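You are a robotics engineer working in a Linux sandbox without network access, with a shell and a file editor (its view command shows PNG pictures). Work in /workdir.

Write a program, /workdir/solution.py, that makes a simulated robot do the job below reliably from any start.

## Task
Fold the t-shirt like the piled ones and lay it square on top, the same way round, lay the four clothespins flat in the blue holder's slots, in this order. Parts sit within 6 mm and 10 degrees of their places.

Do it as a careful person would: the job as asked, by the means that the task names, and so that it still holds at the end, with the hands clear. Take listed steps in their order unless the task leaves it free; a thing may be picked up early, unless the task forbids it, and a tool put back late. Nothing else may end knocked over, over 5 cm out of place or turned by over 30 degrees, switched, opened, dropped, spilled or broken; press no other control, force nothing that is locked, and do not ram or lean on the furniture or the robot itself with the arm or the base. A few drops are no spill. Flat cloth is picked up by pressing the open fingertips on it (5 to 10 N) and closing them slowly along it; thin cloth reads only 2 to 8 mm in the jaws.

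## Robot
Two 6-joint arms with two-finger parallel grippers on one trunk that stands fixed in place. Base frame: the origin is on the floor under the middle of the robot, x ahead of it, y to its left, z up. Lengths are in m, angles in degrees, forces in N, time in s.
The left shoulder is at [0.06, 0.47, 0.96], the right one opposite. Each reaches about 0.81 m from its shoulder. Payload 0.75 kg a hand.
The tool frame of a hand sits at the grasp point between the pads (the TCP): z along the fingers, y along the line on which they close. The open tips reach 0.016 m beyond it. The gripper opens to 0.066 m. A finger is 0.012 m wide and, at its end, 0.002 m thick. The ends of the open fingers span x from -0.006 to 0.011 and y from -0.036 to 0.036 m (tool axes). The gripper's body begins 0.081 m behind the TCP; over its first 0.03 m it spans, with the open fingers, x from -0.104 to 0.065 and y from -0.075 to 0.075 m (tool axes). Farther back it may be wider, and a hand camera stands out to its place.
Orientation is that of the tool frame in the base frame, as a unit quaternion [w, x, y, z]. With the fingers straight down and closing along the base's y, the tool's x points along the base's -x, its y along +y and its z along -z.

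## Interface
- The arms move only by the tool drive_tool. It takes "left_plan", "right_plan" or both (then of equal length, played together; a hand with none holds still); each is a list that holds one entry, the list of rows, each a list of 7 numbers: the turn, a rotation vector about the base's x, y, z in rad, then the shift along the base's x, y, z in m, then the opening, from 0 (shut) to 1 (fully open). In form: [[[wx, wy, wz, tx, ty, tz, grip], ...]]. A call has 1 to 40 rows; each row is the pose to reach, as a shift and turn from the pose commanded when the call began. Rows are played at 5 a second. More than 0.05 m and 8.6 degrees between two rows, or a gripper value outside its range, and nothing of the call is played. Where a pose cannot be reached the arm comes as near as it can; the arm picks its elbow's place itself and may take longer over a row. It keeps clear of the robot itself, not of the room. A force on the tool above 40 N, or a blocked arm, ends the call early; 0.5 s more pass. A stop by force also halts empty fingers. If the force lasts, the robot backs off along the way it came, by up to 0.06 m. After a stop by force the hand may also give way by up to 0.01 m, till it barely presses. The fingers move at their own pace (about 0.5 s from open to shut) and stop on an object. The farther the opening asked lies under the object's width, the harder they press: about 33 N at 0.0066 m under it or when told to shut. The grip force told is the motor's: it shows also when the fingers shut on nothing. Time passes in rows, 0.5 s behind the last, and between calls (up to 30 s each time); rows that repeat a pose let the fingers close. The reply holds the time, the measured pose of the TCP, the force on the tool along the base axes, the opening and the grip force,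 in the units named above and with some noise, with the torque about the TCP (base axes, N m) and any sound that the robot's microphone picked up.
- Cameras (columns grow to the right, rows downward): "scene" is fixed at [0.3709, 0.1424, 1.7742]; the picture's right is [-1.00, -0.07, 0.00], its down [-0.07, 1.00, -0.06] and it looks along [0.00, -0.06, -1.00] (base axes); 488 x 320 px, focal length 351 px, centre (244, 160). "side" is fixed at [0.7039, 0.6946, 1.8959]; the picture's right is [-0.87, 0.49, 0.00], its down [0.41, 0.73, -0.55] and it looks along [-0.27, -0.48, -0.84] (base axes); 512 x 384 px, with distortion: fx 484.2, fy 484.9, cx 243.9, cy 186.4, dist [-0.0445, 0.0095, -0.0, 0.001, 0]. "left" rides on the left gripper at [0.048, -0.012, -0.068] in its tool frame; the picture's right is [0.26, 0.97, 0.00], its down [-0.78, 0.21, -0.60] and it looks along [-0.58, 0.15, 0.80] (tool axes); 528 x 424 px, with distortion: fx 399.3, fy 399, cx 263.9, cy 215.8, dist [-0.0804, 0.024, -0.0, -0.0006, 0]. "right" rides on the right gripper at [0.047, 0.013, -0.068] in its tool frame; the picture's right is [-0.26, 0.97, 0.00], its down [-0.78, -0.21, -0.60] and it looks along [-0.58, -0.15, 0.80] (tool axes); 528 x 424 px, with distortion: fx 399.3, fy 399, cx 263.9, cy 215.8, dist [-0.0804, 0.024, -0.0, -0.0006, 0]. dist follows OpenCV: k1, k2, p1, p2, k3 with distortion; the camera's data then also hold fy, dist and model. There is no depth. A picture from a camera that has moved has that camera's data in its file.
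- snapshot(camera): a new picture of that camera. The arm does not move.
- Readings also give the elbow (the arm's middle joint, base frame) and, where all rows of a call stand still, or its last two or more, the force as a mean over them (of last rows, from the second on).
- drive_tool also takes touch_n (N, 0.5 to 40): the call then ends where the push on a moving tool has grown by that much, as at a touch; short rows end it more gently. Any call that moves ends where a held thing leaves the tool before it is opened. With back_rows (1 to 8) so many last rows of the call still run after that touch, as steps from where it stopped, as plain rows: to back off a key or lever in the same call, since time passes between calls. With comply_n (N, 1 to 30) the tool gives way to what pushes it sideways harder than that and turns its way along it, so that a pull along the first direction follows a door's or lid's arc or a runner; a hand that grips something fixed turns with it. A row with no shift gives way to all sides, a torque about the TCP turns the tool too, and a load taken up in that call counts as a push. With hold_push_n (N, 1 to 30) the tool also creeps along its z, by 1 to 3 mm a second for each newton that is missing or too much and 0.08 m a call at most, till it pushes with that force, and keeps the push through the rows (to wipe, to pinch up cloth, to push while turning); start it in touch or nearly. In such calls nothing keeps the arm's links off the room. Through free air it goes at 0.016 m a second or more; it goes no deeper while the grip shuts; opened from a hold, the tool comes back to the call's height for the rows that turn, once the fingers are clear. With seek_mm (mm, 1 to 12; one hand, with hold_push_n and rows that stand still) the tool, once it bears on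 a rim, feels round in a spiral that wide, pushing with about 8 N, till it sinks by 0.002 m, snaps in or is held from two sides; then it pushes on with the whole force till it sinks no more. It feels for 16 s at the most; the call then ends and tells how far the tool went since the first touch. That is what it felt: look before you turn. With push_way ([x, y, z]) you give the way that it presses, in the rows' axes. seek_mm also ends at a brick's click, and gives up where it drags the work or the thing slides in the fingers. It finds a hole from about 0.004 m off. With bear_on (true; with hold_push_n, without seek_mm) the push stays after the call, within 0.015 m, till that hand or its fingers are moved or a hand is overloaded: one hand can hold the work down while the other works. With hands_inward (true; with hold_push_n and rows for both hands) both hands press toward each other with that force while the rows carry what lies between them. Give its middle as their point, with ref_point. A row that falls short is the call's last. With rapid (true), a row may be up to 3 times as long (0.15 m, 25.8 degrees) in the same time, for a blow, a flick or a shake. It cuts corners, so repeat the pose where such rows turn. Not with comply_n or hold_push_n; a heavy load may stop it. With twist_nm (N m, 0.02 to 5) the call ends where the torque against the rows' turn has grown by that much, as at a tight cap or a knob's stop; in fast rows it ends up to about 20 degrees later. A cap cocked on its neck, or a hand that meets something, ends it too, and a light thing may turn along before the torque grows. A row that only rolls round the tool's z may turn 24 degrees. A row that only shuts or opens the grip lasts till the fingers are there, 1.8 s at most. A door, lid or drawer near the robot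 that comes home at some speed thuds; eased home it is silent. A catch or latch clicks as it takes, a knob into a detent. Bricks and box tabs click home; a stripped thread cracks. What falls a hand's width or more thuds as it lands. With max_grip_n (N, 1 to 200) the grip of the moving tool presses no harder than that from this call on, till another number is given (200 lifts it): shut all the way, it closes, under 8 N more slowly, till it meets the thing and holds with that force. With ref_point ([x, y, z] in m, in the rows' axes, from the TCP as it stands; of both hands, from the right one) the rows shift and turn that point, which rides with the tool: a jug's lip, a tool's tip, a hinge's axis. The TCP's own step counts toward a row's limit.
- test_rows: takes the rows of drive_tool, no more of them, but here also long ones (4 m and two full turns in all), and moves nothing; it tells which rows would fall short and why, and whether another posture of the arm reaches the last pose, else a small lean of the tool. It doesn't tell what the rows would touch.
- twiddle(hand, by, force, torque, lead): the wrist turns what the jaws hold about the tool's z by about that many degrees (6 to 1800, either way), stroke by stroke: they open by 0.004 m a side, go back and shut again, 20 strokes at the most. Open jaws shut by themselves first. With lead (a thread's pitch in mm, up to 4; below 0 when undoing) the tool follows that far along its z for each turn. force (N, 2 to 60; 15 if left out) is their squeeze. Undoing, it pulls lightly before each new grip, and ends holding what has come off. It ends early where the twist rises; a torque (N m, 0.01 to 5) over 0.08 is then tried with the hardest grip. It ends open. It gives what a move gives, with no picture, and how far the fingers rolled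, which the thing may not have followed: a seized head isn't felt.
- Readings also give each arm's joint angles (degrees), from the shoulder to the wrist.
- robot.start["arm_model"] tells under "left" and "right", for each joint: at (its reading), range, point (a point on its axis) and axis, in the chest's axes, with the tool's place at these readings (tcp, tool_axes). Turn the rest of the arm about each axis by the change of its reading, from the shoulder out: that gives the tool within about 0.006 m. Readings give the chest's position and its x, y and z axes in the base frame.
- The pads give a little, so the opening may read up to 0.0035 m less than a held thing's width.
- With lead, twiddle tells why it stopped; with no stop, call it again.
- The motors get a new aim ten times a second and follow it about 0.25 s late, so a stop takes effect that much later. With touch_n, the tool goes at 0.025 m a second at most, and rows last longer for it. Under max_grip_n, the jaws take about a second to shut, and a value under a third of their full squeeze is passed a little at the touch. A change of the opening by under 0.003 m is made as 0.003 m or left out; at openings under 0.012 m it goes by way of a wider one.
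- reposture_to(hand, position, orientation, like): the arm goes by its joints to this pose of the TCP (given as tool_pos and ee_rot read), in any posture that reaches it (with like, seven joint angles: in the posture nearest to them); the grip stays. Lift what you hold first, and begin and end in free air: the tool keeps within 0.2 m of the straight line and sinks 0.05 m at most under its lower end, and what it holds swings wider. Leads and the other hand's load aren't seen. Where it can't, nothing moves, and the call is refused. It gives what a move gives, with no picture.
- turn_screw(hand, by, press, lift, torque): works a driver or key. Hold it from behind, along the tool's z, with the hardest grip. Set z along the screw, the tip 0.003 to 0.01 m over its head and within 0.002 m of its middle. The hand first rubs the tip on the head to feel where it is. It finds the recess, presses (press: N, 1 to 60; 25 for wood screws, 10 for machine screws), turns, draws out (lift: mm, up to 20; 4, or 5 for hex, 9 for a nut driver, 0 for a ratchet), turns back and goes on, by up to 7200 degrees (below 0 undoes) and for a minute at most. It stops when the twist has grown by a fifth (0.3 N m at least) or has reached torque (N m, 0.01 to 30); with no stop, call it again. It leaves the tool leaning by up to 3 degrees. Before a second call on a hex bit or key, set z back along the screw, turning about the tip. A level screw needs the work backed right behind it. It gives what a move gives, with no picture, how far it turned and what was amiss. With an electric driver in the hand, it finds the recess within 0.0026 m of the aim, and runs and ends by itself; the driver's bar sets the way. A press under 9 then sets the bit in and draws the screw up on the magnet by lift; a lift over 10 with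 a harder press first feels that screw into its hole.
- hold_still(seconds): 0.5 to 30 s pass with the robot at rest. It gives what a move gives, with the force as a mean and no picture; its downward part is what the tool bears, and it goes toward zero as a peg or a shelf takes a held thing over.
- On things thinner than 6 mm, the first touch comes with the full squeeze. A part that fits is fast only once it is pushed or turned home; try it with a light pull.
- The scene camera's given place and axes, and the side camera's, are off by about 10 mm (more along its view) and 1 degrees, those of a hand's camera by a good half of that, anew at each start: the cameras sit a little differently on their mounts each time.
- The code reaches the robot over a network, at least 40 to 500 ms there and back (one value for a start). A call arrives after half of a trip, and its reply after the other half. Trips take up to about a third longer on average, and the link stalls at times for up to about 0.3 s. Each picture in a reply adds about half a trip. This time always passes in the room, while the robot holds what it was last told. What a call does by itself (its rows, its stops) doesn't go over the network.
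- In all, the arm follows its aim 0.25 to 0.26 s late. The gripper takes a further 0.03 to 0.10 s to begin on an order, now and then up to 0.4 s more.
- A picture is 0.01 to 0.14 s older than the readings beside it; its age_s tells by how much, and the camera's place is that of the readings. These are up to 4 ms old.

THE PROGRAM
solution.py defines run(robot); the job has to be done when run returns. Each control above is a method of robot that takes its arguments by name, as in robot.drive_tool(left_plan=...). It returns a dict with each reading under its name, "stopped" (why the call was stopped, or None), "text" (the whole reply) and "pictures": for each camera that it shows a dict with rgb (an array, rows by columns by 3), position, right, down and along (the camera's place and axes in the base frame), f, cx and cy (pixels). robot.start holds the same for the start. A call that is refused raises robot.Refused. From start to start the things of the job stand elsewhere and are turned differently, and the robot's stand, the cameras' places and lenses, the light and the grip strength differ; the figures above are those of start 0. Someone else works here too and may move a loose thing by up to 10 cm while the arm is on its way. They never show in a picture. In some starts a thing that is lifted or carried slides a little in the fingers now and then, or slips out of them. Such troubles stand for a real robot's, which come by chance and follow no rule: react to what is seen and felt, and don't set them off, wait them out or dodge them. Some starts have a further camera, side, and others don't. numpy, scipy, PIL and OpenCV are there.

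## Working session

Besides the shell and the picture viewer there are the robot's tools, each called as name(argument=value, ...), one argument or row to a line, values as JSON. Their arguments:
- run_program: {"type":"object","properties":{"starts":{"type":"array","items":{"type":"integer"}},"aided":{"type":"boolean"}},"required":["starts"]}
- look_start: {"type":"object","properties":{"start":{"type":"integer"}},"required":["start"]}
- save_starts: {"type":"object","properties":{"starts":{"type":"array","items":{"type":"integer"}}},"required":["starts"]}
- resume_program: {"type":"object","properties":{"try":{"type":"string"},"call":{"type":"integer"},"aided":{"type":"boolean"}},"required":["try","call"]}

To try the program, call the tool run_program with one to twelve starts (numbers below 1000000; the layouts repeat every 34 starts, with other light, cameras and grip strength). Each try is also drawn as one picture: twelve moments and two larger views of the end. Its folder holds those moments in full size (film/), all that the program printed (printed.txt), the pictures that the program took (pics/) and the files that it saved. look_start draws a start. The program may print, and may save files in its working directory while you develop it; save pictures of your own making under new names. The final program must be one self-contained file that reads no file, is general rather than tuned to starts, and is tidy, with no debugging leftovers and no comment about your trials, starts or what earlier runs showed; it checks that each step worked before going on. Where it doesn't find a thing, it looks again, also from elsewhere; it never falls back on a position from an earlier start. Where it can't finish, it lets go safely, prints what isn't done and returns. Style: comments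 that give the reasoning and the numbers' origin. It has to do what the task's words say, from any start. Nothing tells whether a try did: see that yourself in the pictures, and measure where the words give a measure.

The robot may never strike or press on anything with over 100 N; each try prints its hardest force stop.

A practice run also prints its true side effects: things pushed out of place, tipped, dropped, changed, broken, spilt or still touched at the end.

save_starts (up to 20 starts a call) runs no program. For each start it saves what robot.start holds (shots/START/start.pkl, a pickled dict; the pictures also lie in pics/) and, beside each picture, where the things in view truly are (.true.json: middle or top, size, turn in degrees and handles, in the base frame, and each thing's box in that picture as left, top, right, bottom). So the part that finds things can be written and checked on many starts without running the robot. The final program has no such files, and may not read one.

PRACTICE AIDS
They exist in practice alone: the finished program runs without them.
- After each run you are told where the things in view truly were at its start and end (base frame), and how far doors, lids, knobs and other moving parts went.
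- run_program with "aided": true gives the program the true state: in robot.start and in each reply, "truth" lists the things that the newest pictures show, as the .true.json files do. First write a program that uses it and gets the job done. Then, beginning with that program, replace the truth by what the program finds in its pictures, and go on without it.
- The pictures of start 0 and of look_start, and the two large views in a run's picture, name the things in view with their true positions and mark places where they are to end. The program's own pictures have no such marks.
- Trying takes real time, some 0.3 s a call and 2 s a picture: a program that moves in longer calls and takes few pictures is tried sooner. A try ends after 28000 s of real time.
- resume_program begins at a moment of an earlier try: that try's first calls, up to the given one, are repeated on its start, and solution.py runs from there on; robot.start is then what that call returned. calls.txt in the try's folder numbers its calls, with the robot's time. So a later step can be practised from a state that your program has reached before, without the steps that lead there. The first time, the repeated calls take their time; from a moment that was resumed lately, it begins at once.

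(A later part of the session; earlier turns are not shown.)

```bash
cd /workdir; ls; wc -l dev/*.py solution.py
```

```text
build.py
chain.py
crop.py
dev
ids.json
lay.py
layouts.txt
log.txt
m.py
mock.py
mockall.sh
mont.py
moves.py
off.py
old
pics
pinstat.py
rect.py
runs
shots
show.py
solution.py
start0
t.py
t2.py
   114 dev/base.py
    90 dev/cam.py
    53 dev/dbg.py
    22 dev/e1.py
    53 dev/e2.py
    45 dev/e3.py
    16 dev/e4.py
    26 dev/e5.py
   142 dev/f1_geom.py
   160 dev/f2_cam.py
   244 dev/f3_arm.py
    43 dev/f4_calib.py
   144 dev/f5_find.py
    75 dev/f6_survey.py
   447 dev/f7_cloth.py
   173 dev/f8_pins.py
    32 dev/f9_run.py
    57 dev/hooks.py
    17 dev/kin.py
     2 dev/vars.py
    44 dev/x1.py
    15 dev/x2.py
    81 dev/x3.py
    31 dev/x4.py
   120 dev/x5.py
   143 dev/x6.py
    39 dev/x7.py
    72 dev/x8.py
    92 dev/xc.py
    49 dev/xd.py
    70 dev/xe.py
    27 dev/y1.py
    27 dev/y2.py
    50 dev/y3.py
    48 dev/y4.py
    21 dev/y5.py
     4 dev/y6.py
    25 dev/z1.py
    18 dev/z2.py
  1603 solution.py
  4534 total
```

run_program(
  starts=[2,3,7,8,9,14,19,20,24,25,28,30],
  aided=true,
)

```text
start 2: the program ran to its end; ended at 699 s after 410 calls; force stops 0; side effects: none; picture: runs/027_start2/film.png
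truly, at the start (base frame, m): orange t-shirt middle [0.568, 0.251, 0.742], its own corners (two of the hem, then the upper outer ends) [[0.337, 0.084, 0.742], [0.337, 0.417, 0.742], [0.683, 0.503, 0.743], [0.683, -0.002, 0.743]], the middle of its top edge [0.771, 0.251, 0.742], 100% lying open; blue holder middle [0.438, -0.229, 0.746], turned 90.0 degrees; clothespin middle [0.355, -0.104, 0.748], turned 86.0 degrees; clothespin middle [0.433, 0.002, 0.748], turned 1.0 degrees; clothespin middle [0.422, -0.072, 0.748], turned 112.0 degrees; clothespin middle [0.49, -0.103, 0.748], turned -110.0 degrees; folded orange t-shirt middle [0.66, -0.131, 0.771], turned -93.0 degrees; folded orange t-shirt middle [0.67, -0.131, 0.75], turned -95.0 degrees
truly, at the end (base frame, m): orange t-shirt middle [0.655, -0.12, 0.795], its own corners (two of the hem, then the upper outer ends) [[0.755, -0.083, 0.783], [0.726, -0.156, 0.793], [0.683, -0.082, 0.8], [0.672, -0.182, 0.791]], the middle of its top edge [0.773, -0.124, 0.785], 27% lying open; blue holder middle [0.438, -0.229, 0.746], turned 90.0 degrees; clothespin middle [0.438, -0.214, 0.754], turned 0.0 degrees; clothespin middle [0.438, -0.278, 0.754], turned 0.0 degrees; clothespin middle [0.438, -0.248, 0.754], turned -1.0 degrees; clothespin middle [0.438, -0.183, 0.754], turned 180.0 degrees

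start 3: the program ran to its end; ended at 784 s after 404 calls; force stops 2, the hardest at 40 N; side effects: none; picture: runs/027_start3/film.png
truly, at the start (base frame, m): orange t-shirt middle [0.529, 0.22, 0.742], its own corners (two of the hem, then the upper outer ends) [[0.301, 0.049, 0.742], [0.294, 0.382, 0.742], [0.639, 0.475, 0.743], [0.649, -0.03, 0.743]], the middle of its top edge [0.732, 0.224, 0.742], 100% lying open; blue holder middle [0.382, -0.278, 0.746], turned -179.0 degrees; clothespin middle [0.299, -0.152, 0.748], turned 86.0 degrees; clothespin middle [0.26, -0.214, 0.748], turned 98.0 degrees; clothespin middle [0.332, -0.046, 0.748], turned -66.0 degrees; clothespin middle [0.418, -0.129, 0.748], turned 59.0 degrees; folded orange t-shirt middle [0.617, -0.207, 0.771], turned -73.0 degrees; folded orange t-shirt middle [0.627, -0.196, 0.75], turned -76.0 degrees
truly, at the end (base frame, m): orange t-shirt middle [0.623, -0.215, 0.797], its own corners (two of the hem, then the upper outer ends) [[0.703, -0.139, 0.79], [0.709, -0.218, 0.793], [0.626, -0.185, 0.793], [0.633, -0.233, 0.786]], the middle of its top edge [0.722, -0.175, 0.792], 26% lying open; blue holder middle [0.379, -0.278, 0.746], turned -179.0 degrees; clothespin middle [0.363, -0.276, 0.754], turned 91.0 degrees; clothespin middle [0.331, -0.281, 0.754], turned 90.0 degrees; clothespin middle [0.428, -0.277, 0.754], turned -87.0 degrees; clothespin middle [0.396, -0.274, 0.754], turned 92.0 degrees; mustard pot middle [0.347, 0.579, 0.757], turned 90.0 degrees; pepper pot middle [0.307, 0.634, 0.768], turned 90.0 degrees; salt pot middle [0.382, 0.634, 0.768], turned 90.0 degrees; egg spoon middle [0.345, 0.685, 0.748], turned -88.0 degrees; egg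 spoon middle [0.345, 0.734, 0.748], turned -92.0 degrees

start 7: the program ran to its end; ended at 791 s after 413 calls; force stops 0; side effects: none; picture: runs/027_start7/film.png
truly, at the start (base frame, m): orange t-shirt middle [0.591, 0.224, 0.742], its own corners (two of the hem, then the upper outer ends) [[0.344, 0.081, 0.742], [0.377, 0.413, 0.742], [0.73, 0.464, 0.743], [0.681, -0.038, 0.743]], the middle of its top edge [0.793, 0.205, 0.742], 100% lying open; blue holder middle [0.397, -0.291, 0.746], turned -90.0 degrees; clothespin middle [0.339, -0.139, 0.748], turned -91.0 degrees; clothespin middle [0.411, -0.025, 0.748], turned -121.0 degrees; clothespin middle [0.502, -0.282, 0.748], turned -96.0 degrees; clothespin middle [0.492, -0.131, 0.748], turned -128.0 degrees; folded orange t-shirt middle [0.732, -0.201, 0.771], turned -84.0 degrees
truly, at the end (base frame, m): orange t-shirt middle [0.727, -0.148, 0.777], its own corners (two of the hem, then the upper outer ends) [[0.682, -0.075, 0.741], [0.735, -0.053, 0.745], [0.801, -0.195, 0.782], [0.753, -0.158, 0.783]], the middle of its top edge [0.868, -0.213, 0.783], 35% lying open; blue holder middle [0.399, -0.291, 0.746], turned -90.0 degrees; clothespin middle [0.398, -0.309, 0.754], turned 180.0 degrees; clothespin middle [0.397, -0.34, 0.754], turned -180.0 degrees; clothespin middle [0.399, -0.242, 0.754], turned -178.0 degrees; clothespin middle [0.398, -0.276, 0.754], turned -179.0 degrees; mustard pot middle [0.397, 0.579, 0.757], turned 90.0 degrees; pepper pot middle [0.357, 0.634, 0.768], turned 90.0 degrees; salt pot middle [0.432, 0.634, 0.768], turned 90.0 degrees; egg spoon middle [0.395, 0.685, 0.748], turned -88.0 degrees; egg spoon middle [0.395, 0.734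, 0.748], turned -92.0 degrees; egg cup middle [0.359, 0.797, 0.758], turned 90.0 degrees; egg cup middle [0.431, 0.797, 0.758], turned 90.0 degrees

start 8: the program ran to its end; ended at 729 s after 374 calls; force stops 0; side effects: none; picture: runs/027_start8/film.png
truly, at the start (base frame, m): orange t-shirt middle [0.529, 0.226, 0.742], its own corners (two of the hem, then the upper outer ends) [[0.289, 0.071, 0.742], [0.306, 0.404, 0.742], [0.656, 0.472, 0.743], [0.631, -0.032, 0.743]], the middle of its top edge [0.732, 0.216, 0.742], 100% lying open; blue holder middle [0.374, -0.328, 0.746], turned 3.0 degrees; clothespin middle [0.285, -0.097, 0.748], turned -122.0 degrees; clothespin middle [0.346, -0.082, 0.748], turned -99.0 degrees; clothespin middle [0.37, -0.189, 0.748], turned 106.0 degrees; clothespin middle [0.428, -0.154, 0.748], turned -96.0 degrees; folded orange t-shirt middle [0.666, -0.239, 0.771], turned -80.0 degrees; folded orange t-shirt middle [0.677, -0.228, 0.75], turned -83.0 degrees
truly, at the end (base frame, m): orange t-shirt middle [0.655, -0.245, 0.797], its own corners (two of the hem, then the upper outer ends) [[0.735, -0.189, 0.796], [0.753, -0.242, 0.791], [0.643, -0.214, 0.792], [0.663, -0.273, 0.795]], the middle of its top edge [0.761, -0.222, 0.783], 26% lying open; blue holder middle [0.374, -0.328, 0.746], turned 3.0 degrees; clothespin middle [0.39, -0.326, 0.754], turned -88.0 degrees; clothespin middle [0.422, -0.325, 0.754], turned -86.0 degrees; clothespin middle [0.325, -0.33, 0.756], turned 93.0 degrees; clothespin middle [0.357, -0.327, 0.756], turned -88.0 degrees; mustard pot middle [0.347, 0.579, 0.757], turned 90.0 degrees; pepper pot middle [0.307, 0.634, 0.768], turned 90.0 degrees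; salt pot middle [0.382, 0.634, 0.768], turned 90.0 degrees; egg spoon middle [0.344, 0.686, 0.748], turned -88.0 degrees; egg spoon middle [0.344, 0.734, 0.748], turned -92.0 degrees

start 9: the program ran to its end; ended at 797 s after 414 calls; force stops 2, the hardest at 40 N; side effects: none; picture: runs/027_start9/film.png
truly, at the start (base frame, m): orange t-shirt middle [0.452, 0.281, 0.742], its own corners (two of the hem, then the upper outer ends) [[0.214, 0.124, 0.742], [0.228, 0.457, 0.742], [0.577, 0.528, 0.743], [0.556, 0.024, 0.743]], the middle of its top edge [0.655, 0.273, 0.742], 100% lying open; blue holder middle [0.286, -0.257, 0.746], turned -179.0 degrees; clothespin middle [0.271, 0.03, 0.748], turned 84.0 degrees; clothespin middle [0.253, -0.106, 0.748], turned -101.0 degrees; clothespin middle [0.33, -0.106, 0.748], turned 127.0 degrees; clothespin middle [0.439, 0.002, 0.748], turned 161.0 degrees; folded orange t-shirt middle [0.508, -0.198, 0.771], turned -87.0 degrees; folded orange t-shirt middle [0.519, -0.192, 0.75], turned -89.0 degrees
truly, at the end (base frame, m): orange t-shirt middle [0.493, -0.175, 0.799], its own corners (two of the hem, then the upper outer ends) [[0.572, -0.134, 0.783], [0.468, -0.096, 0.752], [0.539, -0.199, 0.783], [0.498, -0.182, 0.782]], the middle of its top edge [0.624, -0.17, 0.783], 28% lying open; blue holder middle [0.288, -0.256, 0.746], turned -179.0 degrees; clothespin middle [0.305, -0.256, 0.754], turned 88.0 degrees; clothespin middle [0.271, -0.254, 0.754], turned -89.0 degrees; clothespin middle [0.239, -0.254, 0.754], turned 91.0 degrees; clothespin middle [0.335, -0.254, 0.754], turned -90.0 degrees; folded orange t-shirt middle [0.509, -0.193, 0.771], turned -84.0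 degrees

start 14: the program ran to its end; ended at 735 s after 416 calls; force stops 1, the hardest at 40 N; side effects: none; picture: runs/027_start14/film.png
truly, at the start (base frame, m): orange t-shirt middle [0.564, 0.273, 0.742], its own corners (two of the hem, then the upper outer ends) [[0.327, 0.114, 0.742], [0.338, 0.447, 0.742], [0.687, 0.522, 0.743], [0.671, 0.017, 0.743]], the middle of its top edge [0.767, 0.267, 0.742], 100% lying open; blue holder middle [0.413, -0.245, 0.746], turned -123.0 degrees; clothespin middle [0.351, -0.078, 0.748], turned 95.0 degrees; clothespin middle [0.399, -0.089, 0.748], turned -82.0 degrees; clothespin middle [0.445, -0.081, 0.748], turned 91.0 degrees; clothespin middle [0.537, 0.023, 0.748], turned -107.0 degrees; folded orange t-shirt middle [0.653, -0.185, 0.771], turned -95.0 degrees
truly, at the end (base frame, m): orange t-shirt middle [0.652, -0.163, 0.804], its own corners (two of the hem, then the upper outer ends) [[0.757, -0.127, 0.792], [0.64, -0.238, 0.792], [0.662, -0.114, 0.811], [0.648, -0.202, 0.798]], the middle of its top edge [0.765, -0.16, 0.783], 22% lying open; blue holder middle [0.413, -0.245, 0.746], turned -123.0 degrees; clothespin middle [0.44, -0.207, 0.754], turned -34.0 degrees; clothespin middle [0.421, -0.231, 0.754], turned 147.0 degrees; clothespin middle [0.403, -0.26, 0.754], turned -33.0 degrees; clothespin middle [0.386, -0.284, 0.754], turned 146.0 degrees; mustard pot middle [0.397, 0.629, 0.757], turned 90.0 degrees; pepper pot middle [0.357, 0.684, 0.768], turned 90.0 degrees; salt pot middle [0.432, 0.684, 0.768], turned 90.0 degrees

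start 19: the program ran to its end; ended at 898 s after 593 calls; force stops 0; side effects: none; picture: runs/027_start19/film.png
truly, at the start (base frame, m): orange t-shirt middle [0.6, 0.253, 0.742], its own corners (two of the hem, then the upper outer ends) [[0.363, 0.094, 0.742], [0.374, 0.427, 0.742], [0.723, 0.501, 0.743], [0.707, -0.003, 0.743]], the middle of its top edge [0.803, 0.246, 0.742], 100% lying open; blue holder middle [0.422, -0.239, 0.746], turned 174.0 degrees; clothespin middle [0.353, -0.036, 0.748], turned 86.0 degrees; clothespin middle [0.393, -0.117, 0.748], turned -94.0 degrees; clothespin middle [0.451, -0.062, 0.748], turned 96.0 degrees; clothespin middle [0.524, 0.023, 0.748], turned -106.0 degrees; folded orange t-shirt middle [0.689, -0.172, 0.771], turned -67.0 degrees
truly, at the end (base frame, m): orange t-shirt middle [0.668, -0.141, 0.776], its own corners (two of the hem, then the upper outer ends) [[0.562, -0.063, 0.75], [0.624, -0.063, 0.75], [0.787, -0.217, 0.783], [0.722, -0.098, 0.783]], the middle of its top edge [0.826, -0.111, 0.78], 39% lying open; blue holder middle [0.421, -0.239, 0.746], turned 174.0 degrees; clothespin middle [0.407, -0.237, 0.754], turned 84.0 degrees; clothespin middle [0.396, -0.099, 0.748], turned -87.0 degrees; clothespin middle [0.374, -0.234, 0.754], turned 84.0 degrees; clothespin middle [0.411, -0.108, 0.748], turned -89.0 degrees
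The clothespins are not done: not all clothespins lie in the holder's slots

start 20: the program ran to its end; ended at 714 s after 383 calls; force stops 0; side effects: none; picture: runs/027_start20/film.png
truly, at the start (base frame, m): orange t-shirt middle [0.504, 0.249, 0.742], its own corners (two of the hem, then the upper outer ends) [[0.267, 0.091, 0.742], [0.278, 0.423, 0.742], [0.627, 0.497, 0.743], [0.61, -0.007, 0.743]], the middle of its top edge [0.707, 0.242, 0.742], 100% lying open; blue holder middle [0.377, -0.292, 0.746], turned 170.0 degrees; clothespin middle [0.29, -0.132, 0.748], turned 73.0 degrees; clothespin middle [0.353, -0.052, 0.748], turned -90.0 degrees; clothespin middle [0.44, -0.036, 0.748], turned -56.0 degrees; clothespin middle [0.533, -0.085, 0.748], turned 155.0 degrees; folded orange t-shirt middle [0.587, -0.249, 0.771], turned -89.0 degrees; folded orange t-shirt middle [0.597, -0.245, 0.75], turned -91.0 degrees
truly, at the end (base frame, m): orange t-shirt middle [0.582, -0.205, 0.784], its own corners (two of the hem, then the upper outer ends) [[0.498, -0.05, 0.756], [0.58, -0.096, 0.75], [0.632, -0.264, 0.783], [0.596, -0.181, 0.797]], the middle of its top edge [0.735, -0.227, 0.774], 39% lying open; blue holder middle [0.377, -0.291, 0.746], turned 170.0 degrees; clothespin middle [0.395, -0.294, 0.754], turned 80.0 degrees; clothespin middle [0.425, -0.298, 0.754], turned -99.0 degrees; clothespin middle [0.33, -0.282, 0.754], turned -100.0 degrees; clothespin middle [0.36, -0.287, 0.754], turned -101.0 degrees; mustard pot middle [0.347, 0.579, 0.757], turned 90.0 degrees; pepper pot middle [0.307, 0.634, 0.768], turned 90.0 degrees; salt pot middle [0.382, 0.634, 0.768], turned 90.0 degrees; egg spoon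 middle [0.344, 0.686, 0.748], turned -88.0 degrees; egg spoon middle [0.344, 0.734, 0.748], turned -92.0 degrees; egg cup middle [0.309, 0.797, 0.758], turned 90.0 degrees; egg cup middle [0.381, 0.797, 0.758], turned 90.0 degrees

start 24: the program ran to its end; ended at 1227 s after 596 calls; force stops 0; side effects: none; picture: runs/027_start24/film.png
truly, at the start (base frame, m): orange t-shirt middle [0.503, 0.28, 0.742], its own corners (two of the hem, then the upper outer ends) [[0.286, 0.094, 0.742], [0.258, 0.426, 0.742], [0.596, 0.541, 0.743], [0.639, 0.038, 0.743]], the middle of its top edge [0.705, 0.297, 0.742], 100% lying open; blue holder middle [0.308, -0.233, 0.746], turned 22.0 degrees; clothespin middle [0.234, -0.026, 0.748], turned 75.0 degrees; clothespin middle [0.293, -0.071, 0.748], turned -89.0 degrees; clothespin middle [0.37, -0.014, 0.748], turned 102.0 degrees; clothespin middle [0.503, -0.037, 0.748], turned 16.0 degrees; folded orange t-shirt middle [0.527, -0.201, 0.771], turned -86.0 degrees; folded orange t-shirt middle [0.54, -0.195, 0.75], turned -88.0 degrees
truly, at the end (base frame, m): orange t-shirt middle [0.488, -0.16, 0.783], its own corners (two of the hem, then the upper outer ends) [[0.418, -0.005, 0.748], [0.441, -0.044, 0.745], [0.553, -0.257, 0.782], [0.504, -0.169, 0.786]], the middle of its top edge [0.638, -0.184, 0.783], 38% lying open; blue holder middle [0.308, -0.234, 0.746], turned 22.0 degrees; clothespin middle [0.323, -0.225, 0.754], turned 111.0 degrees; clothespin middle [0.293, -0.239, 0.754], turned -68.0 degrees; clothespin middle [0.265, -0.253, 0.754], turned 112.0 degrees; mustard pot middle [0.297, 0.629, 0.757], turned 90.0 degrees; folded orange t-shirt middle [0.534,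 -0.214, 0.771], turned -83.0 degrees
The clothespins are not done: not all clothespins lie in the holder's slots

start 25: the program ran to its end; ended at 743 s after 404 calls; force stops 0; side effects: none; picture: runs/027_start25/film.png
truly, at the start (base frame, m): orange t-shirt middle [0.518, 0.201, 0.742], its own corners (two of the hem, then the upper outer ends) [[0.287, 0.034, 0.742], [0.286, 0.367, 0.742], [0.633, 0.453, 0.743], [0.633, -0.052, 0.743]], the middle of its top edge [0.721, 0.201, 0.742], 100% lying open; blue holder middle [0.36, -0.295, 0.746], turned -93.0 degrees; clothespin middle [0.31, -0.116, 0.748], turned 73.0 degrees; clothespin middle [0.357, -0.111, 0.748], turned -92.0 degrees; clothespin middle [0.467, -0.176, 0.748], turned 113.0 degrees; clothespin middle [0.398, -0.019, 0.748], turned -155.0 degrees; folded orange t-shirt middle [0.655, -0.235, 0.771], turned -89.0 degrees; folded orange t-shirt middle [0.665, -0.231, 0.75], turned -92.0 degrees
truly, at the end (base frame, m): orange t-shirt middle [0.615, -0.173, 0.78], its own corners (two of the hem, then the upper outer ends) [[0.556, -0.114, 0.741], [0.588, -0.072, 0.744], [0.649, -0.277, 0.793], [0.642, -0.199, 0.789]], the middle of its top edge [0.761, -0.205, 0.783], 34% lying open; blue holder middle [0.361, -0.295, 0.746], turned -94.0 degrees; clothespin middle [0.363, -0.278, 0.754], turned -5.0 degrees; clothespin middle [0.365, -0.246, 0.754], turned 177.0 degrees; clothespin middle [0.359, -0.343, 0.754], turned -4.0 degrees; clothespin middle [0.358, -0.311, 0.754], turned 177.0 degrees; mustard pot middle [0.347, 0.579, 0.757], turned 90.0 degrees; pepper pot middle [0.307, 0.634, 0.768], turned 90.0 degrees; salt pot middle [0.382, 0.634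, 0.768], turned 90.0 degrees; egg spoon middle [0.344, 0.686, 0.748], turned -88.0 degrees

start 28: the program ran to its end; ended at 731 s after 430 calls; force stops 0; side effects: none; picture: runs/027_start28/film.png
truly, at the start (base frame, m): orange t-shirt middle [0.557, 0.284, 0.742], its own corners (two of the hem, then the upper outer ends) [[0.327, 0.116, 0.742], [0.324, 0.448, 0.742], [0.67, 0.537, 0.743], [0.674, 0.033, 0.743]], the middle of its top edge [0.76, 0.286, 0.742], 100% lying open; blue holder middle [0.427, -0.259, 0.746], turned 85.0 degrees; clothespin middle [0.349, -0.019, 0.748], turned 92.0 degrees; clothespin middle [0.403, -0.082, 0.748], turned -88.0 degrees; clothespin middle [0.458, -0.031, 0.748], turned 89.0 degrees; clothespin middle [0.45, 0.039, 0.748], turned -176.0 degrees; folded orange t-shirt middle [0.645, -0.209, 0.771], turned -92.0 degrees; folded orange t-shirt middle [0.655, -0.207, 0.75], turned -94.0 degrees
truly, at the end (base frame, m): orange t-shirt middle [0.648, -0.174, 0.795], its own corners (two of the hem, then the upper outer ends) [[0.756, -0.166, 0.785], [0.597, -0.057, 0.749], [0.662, -0.222, 0.782], [0.654, -0.164, 0.782]], the middle of its top edge [0.787, -0.206, 0.78], 30% lying open; blue holder middle [0.422, -0.264, 0.746], turned 84.0 degrees; clothespin middle [0.423, -0.281, 0.754], turned -5.0 degrees; clothespin middle [0.415, -0.31, 0.754], turned 173.0 degrees; clothespin middle [0.427, -0.217, 0.754], turned -6.0 degrees; clothespin middle [0.425, -0.25, 0.754], turned 175.0 degrees

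start 30: the program ran to its end; ended at 592 s after 361 calls; force stops 0; side effects: none; picture: runs/027_start30/film.png
truly, at the start (base frame, m): orange t-shirt middle [0.497, 0.295, 0.742], its own corners (two of the hem, then the upper outer ends) [[0.271, 0.121, 0.742], [0.26, 0.454, 0.742], [0.603, 0.552, 0.743], [0.621, 0.047, 0.743]], the middle of its top edge [0.7, 0.303, 0.742], 100% lying open; blue holder middle [0.283, -0.248, 0.746], turned 13.0 degrees; clothespin middle [0.373, -0.021, 0.748], turned 61.0 degrees; clothespin middle [0.281, -0.11, 0.748], turned -83.0 degrees; clothespin middle [0.265, -0.026, 0.748], turned 180.0 degrees; clothespin middle [0.377, -0.097, 0.748], turned 11.0 degrees; folded orange t-shirt middle [0.59, -0.137, 0.771], turned -105.0 degrees; folded orange t-shirt middle [0.599, -0.137, 0.75], turned -108.0 degrees
truly, at the end (base frame, m): orange t-shirt middle [0.636, -0.116, 0.796], its own corners (two of the hem, then the upper outer ends) [[0.73, -0.116, 0.787], [0.717, -0.152, 0.791], [0.678, -0.086, 0.797], [0.679, -0.159, 0.796]], the middle of its top edge [0.743, -0.132, 0.772], 25% lying open; blue holder middle [0.283, -0.248, 0.746], turned 13.0 degrees; clothespin middle [0.3, -0.244, 0.754], turned 104.0 degrees; clothespin middle [0.268, -0.253, 0.754], turned -78.0 degrees; clothespin middle [0.329, -0.237, 0.754], turned -79.0 degrees; clothespin middle [0.236, -0.257, 0.754], turned 104.0 degrees
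```

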